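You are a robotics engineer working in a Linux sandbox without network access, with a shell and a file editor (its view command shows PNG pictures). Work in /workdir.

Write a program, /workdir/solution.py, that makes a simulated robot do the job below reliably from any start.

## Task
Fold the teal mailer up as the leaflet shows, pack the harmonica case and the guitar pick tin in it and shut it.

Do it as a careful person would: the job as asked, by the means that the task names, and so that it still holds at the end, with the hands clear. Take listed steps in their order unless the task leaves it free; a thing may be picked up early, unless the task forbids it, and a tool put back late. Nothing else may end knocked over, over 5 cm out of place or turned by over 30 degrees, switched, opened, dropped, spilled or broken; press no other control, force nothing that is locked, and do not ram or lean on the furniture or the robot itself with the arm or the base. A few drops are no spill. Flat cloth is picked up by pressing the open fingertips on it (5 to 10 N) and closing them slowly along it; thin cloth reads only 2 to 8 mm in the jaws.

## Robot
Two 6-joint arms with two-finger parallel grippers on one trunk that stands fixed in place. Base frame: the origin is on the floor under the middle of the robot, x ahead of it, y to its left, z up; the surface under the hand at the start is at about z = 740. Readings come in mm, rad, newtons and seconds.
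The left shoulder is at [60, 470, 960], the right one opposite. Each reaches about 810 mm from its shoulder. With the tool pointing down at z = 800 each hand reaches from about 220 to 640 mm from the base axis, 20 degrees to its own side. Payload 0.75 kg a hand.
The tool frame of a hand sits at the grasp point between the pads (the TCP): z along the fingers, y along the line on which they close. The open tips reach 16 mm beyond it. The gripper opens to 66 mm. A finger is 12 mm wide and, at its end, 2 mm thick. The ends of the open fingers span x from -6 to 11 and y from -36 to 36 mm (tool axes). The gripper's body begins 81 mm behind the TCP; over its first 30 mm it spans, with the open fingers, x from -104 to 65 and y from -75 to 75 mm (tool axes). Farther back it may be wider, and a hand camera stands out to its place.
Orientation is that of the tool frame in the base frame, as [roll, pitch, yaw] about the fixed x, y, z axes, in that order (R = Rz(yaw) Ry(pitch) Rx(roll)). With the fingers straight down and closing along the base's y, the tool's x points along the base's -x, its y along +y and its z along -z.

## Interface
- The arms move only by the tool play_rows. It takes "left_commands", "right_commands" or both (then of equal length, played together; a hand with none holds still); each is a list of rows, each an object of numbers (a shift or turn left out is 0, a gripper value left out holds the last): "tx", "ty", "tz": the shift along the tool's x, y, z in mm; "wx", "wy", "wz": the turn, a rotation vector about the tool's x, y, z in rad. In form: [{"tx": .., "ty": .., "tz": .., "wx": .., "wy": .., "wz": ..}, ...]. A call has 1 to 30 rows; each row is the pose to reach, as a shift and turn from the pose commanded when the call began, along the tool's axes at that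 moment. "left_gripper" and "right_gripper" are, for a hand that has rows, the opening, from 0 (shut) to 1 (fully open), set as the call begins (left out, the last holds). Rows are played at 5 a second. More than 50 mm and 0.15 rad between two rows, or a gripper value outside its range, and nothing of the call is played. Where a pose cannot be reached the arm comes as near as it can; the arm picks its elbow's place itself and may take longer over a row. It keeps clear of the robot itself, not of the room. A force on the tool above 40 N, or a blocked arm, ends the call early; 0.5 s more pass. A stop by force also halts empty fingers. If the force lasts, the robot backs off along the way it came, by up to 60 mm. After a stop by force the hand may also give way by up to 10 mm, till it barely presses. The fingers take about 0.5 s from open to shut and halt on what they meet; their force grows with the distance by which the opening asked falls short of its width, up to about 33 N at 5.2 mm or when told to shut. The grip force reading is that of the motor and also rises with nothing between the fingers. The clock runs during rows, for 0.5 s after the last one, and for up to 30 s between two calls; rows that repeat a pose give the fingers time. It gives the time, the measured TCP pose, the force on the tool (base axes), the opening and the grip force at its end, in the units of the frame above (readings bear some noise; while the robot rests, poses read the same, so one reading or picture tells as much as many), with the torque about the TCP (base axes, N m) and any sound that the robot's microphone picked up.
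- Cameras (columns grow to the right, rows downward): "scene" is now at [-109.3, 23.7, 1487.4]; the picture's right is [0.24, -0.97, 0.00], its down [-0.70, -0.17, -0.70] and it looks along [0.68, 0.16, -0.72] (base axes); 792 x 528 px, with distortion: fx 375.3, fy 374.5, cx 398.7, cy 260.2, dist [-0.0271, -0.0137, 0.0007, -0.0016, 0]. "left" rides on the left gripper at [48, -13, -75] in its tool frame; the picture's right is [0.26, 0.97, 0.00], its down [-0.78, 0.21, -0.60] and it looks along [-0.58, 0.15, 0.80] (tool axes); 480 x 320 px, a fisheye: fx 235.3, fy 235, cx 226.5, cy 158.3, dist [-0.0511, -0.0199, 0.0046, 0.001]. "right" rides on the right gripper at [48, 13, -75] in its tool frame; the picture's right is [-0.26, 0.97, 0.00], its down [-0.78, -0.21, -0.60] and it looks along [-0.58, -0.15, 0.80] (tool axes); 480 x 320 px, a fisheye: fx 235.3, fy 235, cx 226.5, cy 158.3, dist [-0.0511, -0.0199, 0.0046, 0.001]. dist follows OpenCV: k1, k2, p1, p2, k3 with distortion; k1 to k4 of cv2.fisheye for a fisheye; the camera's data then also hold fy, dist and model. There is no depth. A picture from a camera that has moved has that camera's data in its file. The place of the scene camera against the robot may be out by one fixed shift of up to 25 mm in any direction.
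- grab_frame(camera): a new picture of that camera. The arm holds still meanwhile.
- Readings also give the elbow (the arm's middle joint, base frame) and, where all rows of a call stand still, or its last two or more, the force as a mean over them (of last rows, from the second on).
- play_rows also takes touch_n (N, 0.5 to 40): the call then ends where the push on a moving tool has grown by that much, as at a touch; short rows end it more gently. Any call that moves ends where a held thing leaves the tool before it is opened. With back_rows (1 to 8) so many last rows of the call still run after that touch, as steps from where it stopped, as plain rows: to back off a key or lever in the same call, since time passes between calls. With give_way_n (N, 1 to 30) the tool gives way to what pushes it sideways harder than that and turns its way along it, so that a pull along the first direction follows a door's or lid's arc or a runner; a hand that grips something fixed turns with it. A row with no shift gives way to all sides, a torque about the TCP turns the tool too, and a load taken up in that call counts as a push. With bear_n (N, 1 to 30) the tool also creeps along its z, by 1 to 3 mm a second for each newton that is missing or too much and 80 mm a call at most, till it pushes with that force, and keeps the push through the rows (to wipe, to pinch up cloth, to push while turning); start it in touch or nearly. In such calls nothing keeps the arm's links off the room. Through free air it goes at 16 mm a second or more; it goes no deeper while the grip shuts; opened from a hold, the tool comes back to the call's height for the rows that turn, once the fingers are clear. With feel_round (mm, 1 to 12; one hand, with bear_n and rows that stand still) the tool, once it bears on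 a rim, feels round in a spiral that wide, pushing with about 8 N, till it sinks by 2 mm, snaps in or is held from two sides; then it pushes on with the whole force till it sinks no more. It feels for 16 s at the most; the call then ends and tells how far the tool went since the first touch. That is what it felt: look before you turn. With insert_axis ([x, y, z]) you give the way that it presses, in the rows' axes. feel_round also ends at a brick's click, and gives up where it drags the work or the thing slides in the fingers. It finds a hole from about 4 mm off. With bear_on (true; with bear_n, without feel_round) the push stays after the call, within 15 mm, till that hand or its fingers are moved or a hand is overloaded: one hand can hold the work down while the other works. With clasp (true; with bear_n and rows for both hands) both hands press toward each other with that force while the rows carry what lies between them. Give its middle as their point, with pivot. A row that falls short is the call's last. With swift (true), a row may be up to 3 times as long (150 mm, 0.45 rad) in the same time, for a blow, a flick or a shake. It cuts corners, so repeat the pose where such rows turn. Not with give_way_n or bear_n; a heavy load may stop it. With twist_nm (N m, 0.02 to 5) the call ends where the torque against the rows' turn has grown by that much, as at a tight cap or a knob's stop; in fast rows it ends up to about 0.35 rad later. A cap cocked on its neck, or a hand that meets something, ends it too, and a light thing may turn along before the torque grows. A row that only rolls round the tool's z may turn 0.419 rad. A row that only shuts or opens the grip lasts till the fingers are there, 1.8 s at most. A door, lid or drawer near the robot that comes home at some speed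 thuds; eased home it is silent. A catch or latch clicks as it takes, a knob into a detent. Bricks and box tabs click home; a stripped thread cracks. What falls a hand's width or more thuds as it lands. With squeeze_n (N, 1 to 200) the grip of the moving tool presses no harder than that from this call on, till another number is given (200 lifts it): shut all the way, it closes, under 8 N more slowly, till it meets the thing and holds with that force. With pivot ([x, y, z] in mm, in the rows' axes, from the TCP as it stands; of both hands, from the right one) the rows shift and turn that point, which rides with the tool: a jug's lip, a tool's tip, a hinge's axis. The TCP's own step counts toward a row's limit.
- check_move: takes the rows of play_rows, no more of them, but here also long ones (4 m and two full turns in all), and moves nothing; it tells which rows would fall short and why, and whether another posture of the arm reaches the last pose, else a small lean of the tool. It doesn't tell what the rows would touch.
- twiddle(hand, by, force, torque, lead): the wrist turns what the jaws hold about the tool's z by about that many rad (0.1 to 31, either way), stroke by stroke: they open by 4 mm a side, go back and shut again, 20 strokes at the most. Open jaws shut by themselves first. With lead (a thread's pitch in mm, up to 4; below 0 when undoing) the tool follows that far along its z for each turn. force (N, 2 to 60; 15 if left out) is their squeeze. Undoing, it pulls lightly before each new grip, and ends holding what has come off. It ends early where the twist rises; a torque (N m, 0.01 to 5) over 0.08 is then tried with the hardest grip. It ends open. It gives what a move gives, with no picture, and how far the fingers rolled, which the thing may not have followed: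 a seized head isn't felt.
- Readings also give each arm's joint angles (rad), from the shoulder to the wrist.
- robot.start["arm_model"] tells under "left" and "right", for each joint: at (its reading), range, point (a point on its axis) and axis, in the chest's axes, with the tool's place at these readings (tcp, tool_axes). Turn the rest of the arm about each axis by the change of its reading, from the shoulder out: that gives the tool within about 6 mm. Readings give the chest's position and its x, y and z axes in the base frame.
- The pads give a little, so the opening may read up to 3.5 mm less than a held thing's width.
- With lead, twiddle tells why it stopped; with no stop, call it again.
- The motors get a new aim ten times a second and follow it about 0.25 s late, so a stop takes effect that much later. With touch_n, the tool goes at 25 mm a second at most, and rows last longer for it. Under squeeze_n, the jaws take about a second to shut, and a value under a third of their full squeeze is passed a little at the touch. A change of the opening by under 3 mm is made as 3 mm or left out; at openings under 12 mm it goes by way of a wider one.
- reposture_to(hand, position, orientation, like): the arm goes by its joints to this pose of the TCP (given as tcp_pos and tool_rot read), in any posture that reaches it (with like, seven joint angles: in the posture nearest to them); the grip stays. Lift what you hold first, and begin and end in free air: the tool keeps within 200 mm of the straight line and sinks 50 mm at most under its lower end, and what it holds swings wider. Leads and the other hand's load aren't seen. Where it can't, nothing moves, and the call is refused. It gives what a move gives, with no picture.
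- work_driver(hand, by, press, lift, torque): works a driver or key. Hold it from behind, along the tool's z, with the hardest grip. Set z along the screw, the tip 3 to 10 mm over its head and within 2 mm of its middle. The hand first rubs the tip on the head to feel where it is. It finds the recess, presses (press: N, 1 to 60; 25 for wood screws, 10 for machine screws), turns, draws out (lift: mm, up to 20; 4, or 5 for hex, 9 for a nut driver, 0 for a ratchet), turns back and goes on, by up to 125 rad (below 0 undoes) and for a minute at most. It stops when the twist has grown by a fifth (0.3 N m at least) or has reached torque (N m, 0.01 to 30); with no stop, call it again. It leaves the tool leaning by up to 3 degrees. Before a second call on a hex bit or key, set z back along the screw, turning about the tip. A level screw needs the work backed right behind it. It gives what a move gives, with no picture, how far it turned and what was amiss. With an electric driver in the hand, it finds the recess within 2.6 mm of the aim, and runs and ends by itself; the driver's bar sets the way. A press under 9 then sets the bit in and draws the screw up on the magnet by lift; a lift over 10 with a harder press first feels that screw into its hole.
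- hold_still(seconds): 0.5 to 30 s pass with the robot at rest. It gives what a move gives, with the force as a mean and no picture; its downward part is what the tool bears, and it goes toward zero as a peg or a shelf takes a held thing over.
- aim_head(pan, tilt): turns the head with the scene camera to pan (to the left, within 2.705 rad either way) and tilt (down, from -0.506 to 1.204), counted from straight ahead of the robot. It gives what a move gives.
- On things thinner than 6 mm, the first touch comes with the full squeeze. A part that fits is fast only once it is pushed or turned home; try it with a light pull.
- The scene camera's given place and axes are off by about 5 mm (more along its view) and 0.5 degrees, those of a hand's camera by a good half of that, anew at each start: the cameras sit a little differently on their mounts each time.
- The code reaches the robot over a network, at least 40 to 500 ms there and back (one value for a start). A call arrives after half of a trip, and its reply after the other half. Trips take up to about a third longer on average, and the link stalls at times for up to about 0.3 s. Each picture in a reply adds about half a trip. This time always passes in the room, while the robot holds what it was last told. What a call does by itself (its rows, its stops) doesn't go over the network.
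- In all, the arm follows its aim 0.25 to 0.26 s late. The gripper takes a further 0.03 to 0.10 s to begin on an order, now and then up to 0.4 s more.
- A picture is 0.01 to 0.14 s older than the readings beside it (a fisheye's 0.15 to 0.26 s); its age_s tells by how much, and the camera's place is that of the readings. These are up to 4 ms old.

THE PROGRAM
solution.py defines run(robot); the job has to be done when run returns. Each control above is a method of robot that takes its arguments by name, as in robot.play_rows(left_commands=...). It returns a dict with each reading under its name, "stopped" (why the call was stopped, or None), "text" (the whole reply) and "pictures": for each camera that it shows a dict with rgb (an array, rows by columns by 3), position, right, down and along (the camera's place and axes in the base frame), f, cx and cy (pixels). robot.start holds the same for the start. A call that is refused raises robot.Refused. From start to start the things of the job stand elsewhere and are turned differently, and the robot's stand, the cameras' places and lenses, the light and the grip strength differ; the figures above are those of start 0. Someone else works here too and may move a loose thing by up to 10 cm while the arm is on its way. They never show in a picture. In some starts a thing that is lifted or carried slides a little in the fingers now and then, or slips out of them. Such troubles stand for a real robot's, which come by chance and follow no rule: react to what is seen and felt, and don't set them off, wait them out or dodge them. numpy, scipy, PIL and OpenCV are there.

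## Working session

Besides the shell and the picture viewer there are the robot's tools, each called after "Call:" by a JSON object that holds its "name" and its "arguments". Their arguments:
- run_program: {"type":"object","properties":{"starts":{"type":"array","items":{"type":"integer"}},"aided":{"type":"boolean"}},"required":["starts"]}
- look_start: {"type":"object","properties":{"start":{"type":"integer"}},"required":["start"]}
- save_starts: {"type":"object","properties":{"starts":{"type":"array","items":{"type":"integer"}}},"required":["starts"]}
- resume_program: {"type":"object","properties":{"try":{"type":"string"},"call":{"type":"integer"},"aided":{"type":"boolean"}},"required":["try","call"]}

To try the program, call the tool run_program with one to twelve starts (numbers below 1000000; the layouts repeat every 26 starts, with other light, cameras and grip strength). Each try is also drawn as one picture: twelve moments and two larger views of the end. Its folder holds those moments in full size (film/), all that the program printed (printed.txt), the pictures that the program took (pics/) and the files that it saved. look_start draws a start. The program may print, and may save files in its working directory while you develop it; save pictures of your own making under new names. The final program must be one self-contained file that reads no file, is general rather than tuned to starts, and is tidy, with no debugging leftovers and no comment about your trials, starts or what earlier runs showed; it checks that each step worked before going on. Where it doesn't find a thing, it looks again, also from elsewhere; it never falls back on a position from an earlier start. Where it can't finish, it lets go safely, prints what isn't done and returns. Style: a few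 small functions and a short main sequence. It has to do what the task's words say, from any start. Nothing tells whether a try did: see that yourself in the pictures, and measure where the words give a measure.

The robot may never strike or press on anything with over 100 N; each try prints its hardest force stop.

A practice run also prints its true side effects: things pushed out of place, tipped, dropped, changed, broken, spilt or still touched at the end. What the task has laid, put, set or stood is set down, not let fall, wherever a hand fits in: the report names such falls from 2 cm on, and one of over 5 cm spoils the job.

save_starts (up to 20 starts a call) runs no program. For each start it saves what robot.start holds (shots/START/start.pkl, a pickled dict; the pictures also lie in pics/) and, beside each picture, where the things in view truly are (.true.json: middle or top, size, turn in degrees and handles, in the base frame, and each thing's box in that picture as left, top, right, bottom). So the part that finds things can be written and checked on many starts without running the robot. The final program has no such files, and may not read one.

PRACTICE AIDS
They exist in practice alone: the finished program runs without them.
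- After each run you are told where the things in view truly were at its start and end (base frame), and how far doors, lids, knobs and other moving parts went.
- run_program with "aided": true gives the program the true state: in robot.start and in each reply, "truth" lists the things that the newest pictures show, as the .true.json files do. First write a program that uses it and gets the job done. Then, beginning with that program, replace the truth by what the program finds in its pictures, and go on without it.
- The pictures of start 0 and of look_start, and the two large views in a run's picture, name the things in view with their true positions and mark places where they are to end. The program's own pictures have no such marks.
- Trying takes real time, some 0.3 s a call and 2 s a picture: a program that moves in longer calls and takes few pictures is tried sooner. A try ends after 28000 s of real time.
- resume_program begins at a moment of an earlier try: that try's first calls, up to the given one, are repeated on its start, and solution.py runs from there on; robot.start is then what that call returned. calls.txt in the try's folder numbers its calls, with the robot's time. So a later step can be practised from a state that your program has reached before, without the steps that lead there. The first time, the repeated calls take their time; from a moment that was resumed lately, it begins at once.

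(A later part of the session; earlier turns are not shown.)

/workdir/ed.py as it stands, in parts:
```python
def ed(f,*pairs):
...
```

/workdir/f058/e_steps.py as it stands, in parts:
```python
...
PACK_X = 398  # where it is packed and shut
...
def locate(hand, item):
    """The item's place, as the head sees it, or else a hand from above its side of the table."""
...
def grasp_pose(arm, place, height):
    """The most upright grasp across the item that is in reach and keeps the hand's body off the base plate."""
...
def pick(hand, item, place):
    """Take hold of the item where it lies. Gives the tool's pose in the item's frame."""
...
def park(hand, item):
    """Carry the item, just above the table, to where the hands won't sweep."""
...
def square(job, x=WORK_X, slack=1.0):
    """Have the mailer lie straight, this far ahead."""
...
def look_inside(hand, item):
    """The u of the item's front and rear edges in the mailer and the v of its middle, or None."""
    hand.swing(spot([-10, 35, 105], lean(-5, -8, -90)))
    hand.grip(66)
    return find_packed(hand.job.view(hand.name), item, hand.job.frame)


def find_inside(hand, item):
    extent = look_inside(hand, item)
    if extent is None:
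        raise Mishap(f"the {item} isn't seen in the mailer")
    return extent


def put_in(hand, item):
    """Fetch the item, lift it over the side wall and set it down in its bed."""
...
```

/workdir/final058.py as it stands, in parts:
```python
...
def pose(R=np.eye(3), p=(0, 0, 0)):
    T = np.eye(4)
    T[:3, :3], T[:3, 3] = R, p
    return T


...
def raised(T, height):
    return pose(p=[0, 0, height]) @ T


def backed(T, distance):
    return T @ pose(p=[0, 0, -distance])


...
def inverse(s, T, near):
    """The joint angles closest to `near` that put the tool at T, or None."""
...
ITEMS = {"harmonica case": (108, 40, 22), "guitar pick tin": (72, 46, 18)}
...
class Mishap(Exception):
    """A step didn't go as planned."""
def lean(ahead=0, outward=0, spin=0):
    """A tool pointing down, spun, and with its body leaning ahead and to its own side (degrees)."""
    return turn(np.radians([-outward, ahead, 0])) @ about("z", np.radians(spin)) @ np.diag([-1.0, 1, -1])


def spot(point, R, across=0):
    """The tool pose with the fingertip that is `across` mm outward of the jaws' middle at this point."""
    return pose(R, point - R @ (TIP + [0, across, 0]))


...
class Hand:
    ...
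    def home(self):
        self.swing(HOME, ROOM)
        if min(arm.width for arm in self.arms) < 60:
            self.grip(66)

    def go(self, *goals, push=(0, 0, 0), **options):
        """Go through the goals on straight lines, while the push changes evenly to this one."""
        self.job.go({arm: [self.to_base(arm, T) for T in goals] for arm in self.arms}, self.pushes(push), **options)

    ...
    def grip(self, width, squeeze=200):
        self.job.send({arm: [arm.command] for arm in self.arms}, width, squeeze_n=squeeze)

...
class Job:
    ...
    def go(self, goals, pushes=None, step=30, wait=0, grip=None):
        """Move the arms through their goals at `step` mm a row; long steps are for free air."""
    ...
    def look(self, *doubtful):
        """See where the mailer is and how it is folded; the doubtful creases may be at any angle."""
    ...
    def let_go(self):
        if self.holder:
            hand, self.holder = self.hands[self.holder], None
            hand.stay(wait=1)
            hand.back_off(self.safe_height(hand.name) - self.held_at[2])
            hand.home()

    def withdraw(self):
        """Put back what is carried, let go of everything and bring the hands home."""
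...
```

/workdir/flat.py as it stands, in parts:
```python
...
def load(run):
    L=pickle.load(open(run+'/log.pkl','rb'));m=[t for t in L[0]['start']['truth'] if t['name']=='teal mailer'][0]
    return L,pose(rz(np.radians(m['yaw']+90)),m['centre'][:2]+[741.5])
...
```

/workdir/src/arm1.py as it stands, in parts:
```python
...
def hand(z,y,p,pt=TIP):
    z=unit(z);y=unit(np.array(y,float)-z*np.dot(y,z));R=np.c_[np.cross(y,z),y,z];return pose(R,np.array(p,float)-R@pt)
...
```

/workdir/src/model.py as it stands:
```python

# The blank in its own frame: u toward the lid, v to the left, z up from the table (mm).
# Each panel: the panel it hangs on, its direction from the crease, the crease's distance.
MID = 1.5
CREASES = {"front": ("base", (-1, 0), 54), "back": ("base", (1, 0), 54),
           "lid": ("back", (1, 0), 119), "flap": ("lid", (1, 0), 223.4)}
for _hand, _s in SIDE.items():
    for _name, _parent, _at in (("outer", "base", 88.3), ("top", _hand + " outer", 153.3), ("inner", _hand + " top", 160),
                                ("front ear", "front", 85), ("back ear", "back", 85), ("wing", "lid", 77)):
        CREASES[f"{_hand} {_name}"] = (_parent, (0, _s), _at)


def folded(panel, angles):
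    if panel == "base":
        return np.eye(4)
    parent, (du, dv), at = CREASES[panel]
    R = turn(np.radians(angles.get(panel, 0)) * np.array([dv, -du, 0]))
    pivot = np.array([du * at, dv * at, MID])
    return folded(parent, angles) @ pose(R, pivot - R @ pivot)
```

```bash
cd /workdir && cat ed.py; python3 - <<'E'
from ed import ed
ed('e_steps','''    held = pick(hand, item, locate(hand, item))
''','''    place = locate(hand, item)
    if grasp_pose(arm, place, 0)[2, 2] > -0.9:  # so slanted a grasp doesn't fit into the mailer
        park(hand, item)
        place = locate(hand, item)
    held = pick(hand, item, place)
''')
ed('e_steps','''    over_the_wall = [-30, 200 * arm.s, 80], [-30, 0, 80], [tilt, 0, 70], [0, 0, 28]
''','''    over_the_wall = [tilt - 8, 200 * arm.s, 80], [tilt - 8, 0, 80], [tilt, 0, 70], [0, 0, 28]
''')
ed('e_steps','''def pack(hand, item):…    hand.job.look()
''','''def take_out(hand, u, height):
    """Lift an item that leans on this hand's side wall by its upper end, and put it back on the table."""
    T = spot([u, 62, height], lean(-5, 0, -90))
    hand.go(raised(T, 50))
    hand.go(T, step=10)
    hand.grip(0, squeeze=12)
    hand.job.carrier = hand.name
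    hand.go(pose(p=[-15, 0, 85]) @ T, pose(p=[-30, 160, 85]) @ T, step=15)
    hand.job.withdraw()


def pack(hand, item):
    job, length = hand.job, ITEMS[item][0]
    job.let_go()
    square(job, PACK_X, slack=1.7)
    extent = look_inside(hand, item)
    if extent is None:
        hand.home()
        put_in(hand, item)
    front, rear, v = extent or find_inside(hand, item)
    if hand.arm.s * v + length / 2 > 85:
        take_out(hand, (front + rear) / 2, 0.55 * length)
        raise Mishap(f"the {item} leaned on the side wall")
    hand.home()
    job.look()
''')
ed('d_arms','''        self.job.go({arm: [backed(arm.aim, distance)] for arm in self.arms})
''','''        """Draw back along the fingers or, where that is out of reach, straight up."""
        goals = {arm: backed(arm.aim, distance) for arm in self.arms}
        self.job.go({arm: [raised(arm.aim, distance) if inverse(arm.s, T, arm.planned) is None else T]
                     for arm, T in goals.items()})
''')
E
sed -n '/^def put_in/,/^def push_forward/p' f/e_steps.py; cat dry2.py
```

```text
def ed(f,*pairs):
    f='/workdir/f/'+f+'.py';s=open(f).read()
    for a,b in zip(pairs[::2],pairs[1::2]):
        if '…' in a:
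            x,y=a.split('…');assert s.count(x)==1,(x,s.count(x));i=s.index(x);j=s.index(y,i+len(x));s=s[:i]+b+s[j:]
        else:
            assert s.count(a)==1,(a,s.count(a));s=s.replace(a,b)
    open(f,'w').write(s)
def put_in(hand, item):
    """Fetch the item, lift it over the side wall and set it down in its bed."""
    job, arm, (u, v, tilt), width = hand.job, hand.arm, BEDS[item], ITEMS[item][1]
    place = locate(hand, item)
    if grasp_pose(arm, place, 0)[2, 2] > -0.9:  # so slanted a grasp doesn't fit into the mailer
        park(hand, item)
        place = locate(hand, item)
    held = pick(hand, item, place)
    bed = pose(about("y", np.radians(tilt)), [u, v, 5]) @ pose(p=[width / 2, 0, 0])
    T = max((bed @ pose(about("z", yaw)) @ held for yaw in (np.pi / 2, -np.pi / 2)), key=lambda T: arm.s * T[1, 0])
    job.go({arm: [raised(arm.aim, 20), job.frame @ pose(p=[-30, 220 * arm.s, 22]) @ T]}, step=20)
    job.look()
    over_the_wall = [tilt - 8, 200 * arm.s, 80], [tilt - 8, 0, 80], [tilt, 0, 70], [0, 0, 28]
    job.go({arm: [job.frame @ pose(p=by) @ T for by in over_the_wall]}, step=20)
    job.go({arm: [job.frame @ T]}, step=7)
    hand.release()
    hand.back_off(90)


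def take_out(hand, u, height):
    """Lift an item that leans on this hand's side wall by its upper end, and put it back on the table."""
    T = spot([u, 62, height], lean(-5, 0, -90))
    hand.go(raised(T, 50))
    hand.go(T, step=10)
    hand.grip(0, squeeze=12)
    hand.job.carrier = hand.name
    hand.go(pose(p=[-15, 0, 85]) @ T, pose(p=[-30, 160, 85]) @ T, step=15)
    hand.job.withdraw()


def pack(hand, item):
    job, length = hand.job, ITEMS[item][0]
    job.let_go()
    square(job, PACK_X, slack=1.7)
    extent = look_inside(hand, item)
    if extent is None:
        hand.home()
        put_in(hand, item)
    front, rear, v = extent or find_inside(hand, item)
    if hand.arm.s * v + length / 2 > 85:
        take_out(hand, (front + rear) / 2, 0.55 * length)
        raise Mishap(f"the {item} leaned on the side wall")
    hand.home()
    job.look()
    hand.job.look()


def push_forward(hand, item):
"dry run of the f/ build: python3 dry2.py starts... ; env ONLY=step prefix, ALL=1 also fingers"
import sys,os,numpy as np,dry
from dry import *
DEPTH=[704,612,668,668,660,660,732,660,676,660,640,700,676,660,688,712,688,700,636,712,700,712,648,660,628,664]
for n in map(int,sys.argv[1:]):
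    g={'__name__':'x'};exec(compile(open('/workdir/solution.py').read(),'sol','exec'),g);m=Mock(n);Mock.rep={};Mock.last={};G=g['DEV']
    g['JOINT_STIFFNESS']*=1e6;g['TRACE']=('-',);g['MISHAPS']=0
    class P:
        @property
        def ang(s): return dict(G['job'].angles,**G.get('ang',{}))
    m.proxy=P();m.B=lambda:G['job'].frame
    T={t['name']:np.r_[t['centre'][:2],np.radians(t['yaw']+90)] for t in m.r['truth'] if 'yaw' in t and 'centre' in t}
    class V: place=np.eye(4)
    g['Job'].view=lambda s,c:V();g['search_mailer']=lambda *a:T['teal mailer'];g['support']=lambda *a:np.array([200,0])
    g['fit_robot']=lambda s,sh,p:(p,dict.fromkeys(SIDE,np.zeros(6)),dict.fromkeys(['scene',*SIDE],np.zeros(6)))
    g['Job'].look=lambda j,*d:j.angles.update({'lid':-37,d[0]:68} if len(d)==1 and d[0].endswith('wing') else {'lid':-40,'back':84} if len(d)==1 and d[0].endswith('back ear') else {'back':89} if j.angles['left inner']==90 else {});g['free_depth']=lambda v:DEPTH[n];g['find_item']=lambda v,k,*a:T[k];m.check_move=lambda **k:dict(text='')
    g['fit_mailer']=lambda v,p,a,r:(p,a);seen=[]
    def fp(v,k,B):
        if np.linalg.norm(T[k][:2]-B[:2,3])<70: seen.append(k);return (-19,27,-32) if len(seen)<3 else (-43,0,-32)
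    g['find_packed']=fp;g['lid_gap']=lambda *a:0
    oldp=m.panels;m.panels=lambda *a:oldp(*a) if os.environ.get('PANELS') and G['step'].startswith(tuple(os.environ.get('ONLY','').split(','))) else 0
    old=m.play_rows;held={};where={}
    def play(**a):
        r=old(**a);r['time_s']=m.n
        for h,(k,v) in zip(SIDE,g['ITEMS'].items()):
            if h+'_gripper' in a:
                if a[h+'_gripper']==0:
                    if a.get('squeeze_n')==16: r['heard']='click '*4
                    if 18<a.get('squeeze_n',200)<25: held[h]=m.T[h][:2,3]-T[k][:2]
                    r[h+'_width']=m.r[h+'_width']=v[1] if h in held else 3
                elif h in held: T[k]=np.r_[m.T[h][:2,3]-held.pop(h),T[k][2]]
        return r
    m.play_rows=play;g['pickle']=type('p',(),{'dump':lambda *a:0});g['open']=lambda *a:0;m.grab_frame=lambda camera:dict(pictures=m.start['pictures'])
    oi=g['Job'].swing
    def sw(j,arm,goal):
        q=g['inverse'](arm.s,goal,g['EASY_WRIST'])
        if q is not None:
            f=q.copy();f[3]-=np.pi*np.sign(q[3]);f[4]*=-1;f[5]-=np.pi*np.sign(q[5]);d=np.abs(f-g['EASY_WRIST']).sum()-np.abs(q-g['EASY_WRIST']).sum()
            if d<1: print('   branch margin',G['step'],arm.name,round(d,2),q[3:].round(1))
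        return oi(j,arm,goal)
    g['Job'].swing=sw
    g['run'](m);W={e['t']:e for e in g['LOG'] if e['kind']=='move'}
    print('== start',n,m.n,'calls',m.rows,'rows',*[e['text'][-300:] for e in g['LOG'] if e['kind']=='note'])
    for k,v in m.rep.items():
        o={}
        for d,c in v:
            if c in W and W[c]['step'].startswith(tuple(os.environ.get('ONLY','').split(','))): o[W[c]['where']]=min(d,o.get(W[c]['where'],d))
        if o and (os.environ.get('PANELS') or '/' not in k) and 'sing' not in k: print('  ',k+':',' '.join('%s(%g)'%(a,round(b,2 if abs(b)<1 else 0)) for a,b in o.items()))
```

```bash
cd /workdir && python3 - <<'E'
from ed import ed
ed('e_steps','''    job.look()
    hand.job.look()
''','''    job.look()
''')
E
./build "MISHAPS=9"; PANELS=1 ALL=1 ONLY=pack python3 dry2.py 3 7 | cut -c1-250; rm -rf /tmp/f_new; cp -r f /tmp/f_new; (cat f058/*.py; echo MISHAPS=9) > solution.py; echo OLD;  PANELS=1 ALL=1 ONLY=pack python3 dry2.py 3 | cut -c1-250
```

```text
   branch margin fold the back wall right 0.38 [ 2.  -0.3 -0.6]
   branch margin fold the left back ear left 0.58 [ 1.3  1.2 -2.1]
   branch margin fold the right back ear right 0.91 [ 1.3  1.2 -2. ]
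   branch margin fold the tuck flap left 0.91 [1.7 1.4 1.6]
   branch margin fold the left wing left 0.09 [ 1.8  1.4 -1.9]
   branch margin fold the right wing right 0.05 [-1.3 -1.4  1.2]
   branch margin shut the lid right 0.99 [ 2.   1.1 -1.3]
The mailer is packed and shut.
== start 3 475 calls 5291 rows
   branch margin fold the back wall right 0.38 [ 2.  -0.3 -0.6]
   branch margin fold the left back ear left 0.58 [ 1.3  1.2 -2.1]
   branch margin fold the right back ear right 0.91 [ 1.3  1.2 -2. ]
   branch margin fold the tuck flap left 0.91 [1.7 1.4 1.6]
   branch margin fold the left wing left 0.09 [ 1.8  1.4 -1.9]
   branch margin fold the right wing right 0.05 [-1.3 -1.4  1.2]
   branch margin shut the lid right 0.99 [ 2.   1.1 -1.3]
The mailer is packed and shut.
== start 7 475 calls 5223 rows
OLD
   branch margin fold the back wall right 0.38 [ 2.  -0.3 -0.6]
   branch margin fold the left back ear left 0.58 [ 1.3  1.2 -2.1]
   branch margin fold the right back ear right 0.91 [ 1.3  1.2 -2. ]
   branch margin fold the tuck flap left 0.91 [1.7 1.4 1.6]
   branch margin fold the left wing left 0.09 [ 1.8  1.4 -1.9]
   branch margin fold the right wing right 0.05 [-1.3 -1.4  1.2]
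   branch margin shut the lid right 0.99 [ 2.   1.1 -1.3]
The mailer is packed and shut.
== start 3 475 calls 5291 rows
```

```bash
cd /workdir && cat dry.py | cut -c1-260 | head -70
```

```text
"kinematic dry run of solution.py: joint limits, wrist singularity, table / plate / other-arm clearance"
import pickle,sys,json,os,numpy as np
from scipy.spatial import cKDTree
exec(open('/workdir/src/kin.py').read())
a=open('/workdir/src/arm2.py').read();exec(a[a.index('def droop'):a.index('class Bot')])
def boxpts(x,y,z,n=4): return np.array([(a,b,c) for a in np.linspace(*x,n) for b in np.linspace(*y,n) for c in np.linspace(*z,n)])
BODY=np.vstack([boxpts((-27,18),(-75,75),(-78,-97),6),boxpts((-104,-35),(-25,25),(-96,-132)),boxpts((20,62),(-25,25),(-73,-92),3),boxpts((-30,30),(-30,30),(-100,-230),4)])
def fingers(w): return np.array([(x,s*(w/2+y),z) for s in(1,-1) for z,xs,t in((-10,(-14,15),14),(-45,(-32,25),30),(-70,(-32,25),30)) for x in xs for y in(0,t)])
exec(open('/workdir/src/model.py').read())
import cv2
def rect(u0,u1,v0,v1): return [(u0,v0),(u1,v0),(u1,v1),(u0,v1)]
POLY={'base':rect(-54,54,-88,88),'front':rect(-118,-54,-85,85),'back':rect(54,119,-85,85),'lid':rect(119,223.4,-77,77),'flap':rect(223.4,282,-72,72)}
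for _h,_s in SIDE.items():
    ear=[(57.5,85),(57.5,134),(101.5,134),(115.3,110),(116.5,85)]
    for n,p in (('outer',rect(-55.5,55.5,88.3,153.3)),('top',rect(-52,52,153.3,160)),('inner',rect(-51,51,160,225)),('back ear',ear),('front ear',[(-u,v) for u,v in ear]),('wing',[(123,77),(124.5,86),(141,112),(166,132),(199.5,132),(218,77)])): POLY[_h+' '+n]=
def sdist(poly,P):
    A=np.array(poly,float);E=np.roll(A,-1,0)-A;N=np.c_[E[:,1],-E[:,0]];N/=np.linalg.norm(N,axis=1)[:,None];N*=np.sign(((A-A.mean(0))*N).sum(1))[:,None]
    d=((P[:,None,:2]-A)*N).sum(2).max(1);z=np.abs(P[:,2]-1.5)-1.5
    return np.where((d>0)&(z>0),np.hypot(d,z),np.maximum(d,z))
def dense(x,y,z,d=4): return np.stack(np.meshgrid(*[np.linspace(*r,int(abs(r[1]-r[0])/d)+2) for r in(x,y,z)]),-1).reshape(-1,3)
import functools
@functools.lru_cache(200)
def parts(h,w):
    s=SIDE[h];o={'rail':dense((-27,18),(-75,75),(-78,-97)),'d405':dense((-104,-35),(-22,22),(-96,-132),5),'cam':dense((25,60),(-s*28,s*2),(-73,-90)),'body':dense((-30,30),(-30,30),(-100,-230),7)}
    for f in(1,-1):
        P=[]
        for z in np.arange(6,-71,-3.):
            P.append(dense((np.interp(-z,[-16,45],[-3,-32]),np.interp(-z,[-16,45],[9,25])),(f*w/2,f*(w/2+np.interp(-z,[-16,45],[2,30]))),(z,z),4)[::2])
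        o['f+' if f==s else 'f-']=np.vstack(P)
    return o
class Mock:
    proxy=None;last={};rep={};marks=[]
    def panels(s,h,t,w):
        if s.proxy is None: return
        A=s.proxy.ang;a={k:s.last.get(k,0)*(1-t)+v*t for k,v in A.items()};T=inv(s.B())@forward(SIDE[h],s.a[h]);key=(h,round(s.r[h+'_width']))
        if key not in s.cache: s.cache[key]=parts(*key)
        for n,poly in POLY.items():
            M=inv(folded(n,a))@T
            for k,P in s.cache[key].items():
                if sdist(poly,apply(M,P.mean(0)[None]))[0]>100: continue
                d=sdist(poly,apply(M,P)).min();name='%s %s/%s'%(h[0],k,n.replace('left','l').replace('right','r'))
                if d<(0 if k[0]=='f' else 5) and not(k[0]=='f' and (n=='base' or s.a[h] is not None and forward(SIDE[h],s.a[h])[2,3]<755)): w.setdefault(name,[]).append((round(d),round(t,1)))
    cache={}
    def B(s):
        m=[t for t in s.r['truth'] if t['name']=='teal mailer'][0]
        if s.proxy is not None and 'moved' in s.proxy.__dict__:
            B=s.proxy.__dict__.pop('moved');m['centre']=[B[0,3],B[1,3],741];m['yaw']=np.degrees(np.arctan2(B[1,0],B[0,0]))-90
        return pose(rz(np.radians(m['yaw']+90)),list(m['centre'][:2])+[740])
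    class Refused(Exception): pass
    def __init__(s,n):
        s.start=pickle.load(open('/workdir/shots/%d/start.pkl'%n,'rb'));s.r={k:v for k,v in s.start.items() if k!='pictures'}
        s.r['truth']=s.start['truth']=json.load(open('/workdir/shots/%d/pics/000_scene.true.json'%n))['things'];s.n=0
        s.T={h:pose(Rot.from_euler('xyz',s.r[h+'_tool_rot']).as_matrix(),s.r[h+'_tcp_pos']) for h in SIDE}
        s.q={h:np.delete(s.r[h+'_joint angles'],2) for h in SIDE};s.rows=0;s.a=dict(s.q)
    def pts(s,h):
        T,sh,el,wr=forward(SIDE[h],s.a[h],True);return np.vstack([apply(T,np.vstack([BODY,fingers(s.r[h+'_width'])]))])
    def play_rows(s,**a):
        pw={};s.n+=1;T0=dict(s.T);hs=[h for h in SIDE if h+'_commands' in a];w={}
        def note(k,v,lim):
            if v<lim: w[k]=round(min(w.get(k,v),v),2)
        for h in hs:
            if h+'_gripper' in a: s.r[h+'_width']=66*a[h+'_gripper']
        for i in range(len(a[hs[0]+'_commands'])):
            s.rows+=1
            for h in hs:
                r=a[h+'_commands'][i];T=T0[h]@pose(turn([r.get(k,0) for k in('wx','wy','wz')]),[r.get(k,0) for k in('tx','ty','tz')])
                D=inv(s.T[h])@T;assert 'q' in r or np.linalg.norm(D[:3,3])<50 and np.linalg.norm(rotvec(D[:3,:3]))<.15,('row too long',s.n,i,h)
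                q=r['q'] if 'q' in r else inverse(SIDE[h],T,s.q[h]);note(h[0]+' jump',-np.abs(q-s.q[h]).max(),-.3);s.q[h]=q;s.T[h]=T;sg,bd=droop(SIDE[h],q);s.a[h]=np.clip(s.a[h],q+sg-bd,q+sg+bd)
                note(h[0]+' limit%d'%np.minimum(q-Q_LOW,Q_HIGH-q).argmin(),np.minimum(q-Q_LOW,Q_HIGH-q).min(),.12);note(h[0]+' sing',abs(q[4])+('q' in r),.12);note(h[0]+' elbow',q[2]-UPPER_BEND,.45)
                P=s.pts(h);note(h[0]+' table',P[:,2].min()-740,6);m=P[:,0]<195
```

```bash
cd /workdir && python3 - <<'E'
from vt import *
for d in sorted(glob.glob('runs/05[89]_start*')):
    L=pickle.load(open(d+'/log.pkl','rb'))
    e=[e for e in L if e['kind']=='look' and e['step'].startswith('pack the pick')][0]
    print(d[-3:],*['%.0f'%e['angles'][k] for k in('back','lid','flap','left wing','right wing')],end=' | ')
E
sed -i "s/{'lid':-37,d\[0\]:68}/{'lid':float(os.environ.get('LID',-37)),d[0]:68}/" dry2.py; ./build MISHAPS=9; for l in -30 -24; do LID=$l PANELS=1 ALL=1 ONLY=pack python3 dry2.py 3 | grep -v branch | cut -c1-250; done
```

```text
172 90 -36 54 63 63 | 173 92 -40 56 67 65 | 174 91 -40 55 67 64 | 175 91 -38 55 68 67 | 176 91 -39 53 65 67 | 177 91 -36 54 67 66 | 178 90 -35 54 66 66 | 179 92 -36 51 65 65 | 180 92 -40 55 66 65 | 181 91 -40 56 68 65 | 182 92 -39 56 67 68 | 183 90 -36 54 66 66 | 184 90 -37 54 65 66 | 185 92 -39 56 65 65 | 186 91 -37 52 65 64 | 187 91 -38 56 67 65 | 188 91 -38 55 66 64 | 189 91 -37 56 65 64 | 190 91 -38 55 64 67 | 191 92 -41 55 67 65 | 192 91 -39 56 69 63 | 193 91 -38 53 66 67 | The mailer is packed and shut.
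== start 3 475 calls 5286 rows
The mailer is packed and shut.
== start 3 475 calls 5282 rows
   r rail/flap: look_inside:2(5) put_in:16(3)
   r f+/r wing: pack:6(0) put_in:13(-1) pack:12(0)
   r rail/lid: put_in:14(3) put_in:15(3)
   l rail/flap: look_inside:2(4)
   l f+/l wing: pack:6(0) pack:12(-1)
```

```bash
cd /workdir && sed -i "s/n=8+int(abs(arm.offsets\[3\])\*1e6)%10/n=10+int(abs(arm.offsets[3])*1e6)%(4 if arm.s>0 else 8)/" inject.txt && ./build "$(cat inject.txt)" && tail -12 solution.py
```

```text
RESUME=None;TRACE=('-',);LAST='-';MISHAPS=5;EXTRA=lambda job:0
__file__=run.__code__.co_filename
MISHAPS=9
@wrap(Job,'go')
def _(old,job,goals,*a,**k):
    arm=next(iter(goals))
    if job.carrier and len(goals[arm])==4 and DEV['step'] not in DEV:
        DEV[DEV['step']]=1;n=10+int(abs(arm.offsets[3])*1e6)%(4 if arm.s>0 else 8)
        path=subdivided([arm.aim],goals,(20,.1))[arm][:n]
        job.play({arm:path},{arm:np.zeros(3)});print('drop',n,apply(inv(job.frame)@arm.tool,TIP).round())
        job.hands[arm.name].release(6);job.hands[arm.name].grip(0);raise Mishap('dropped')
    return old(job,goals,*a,**k)
```

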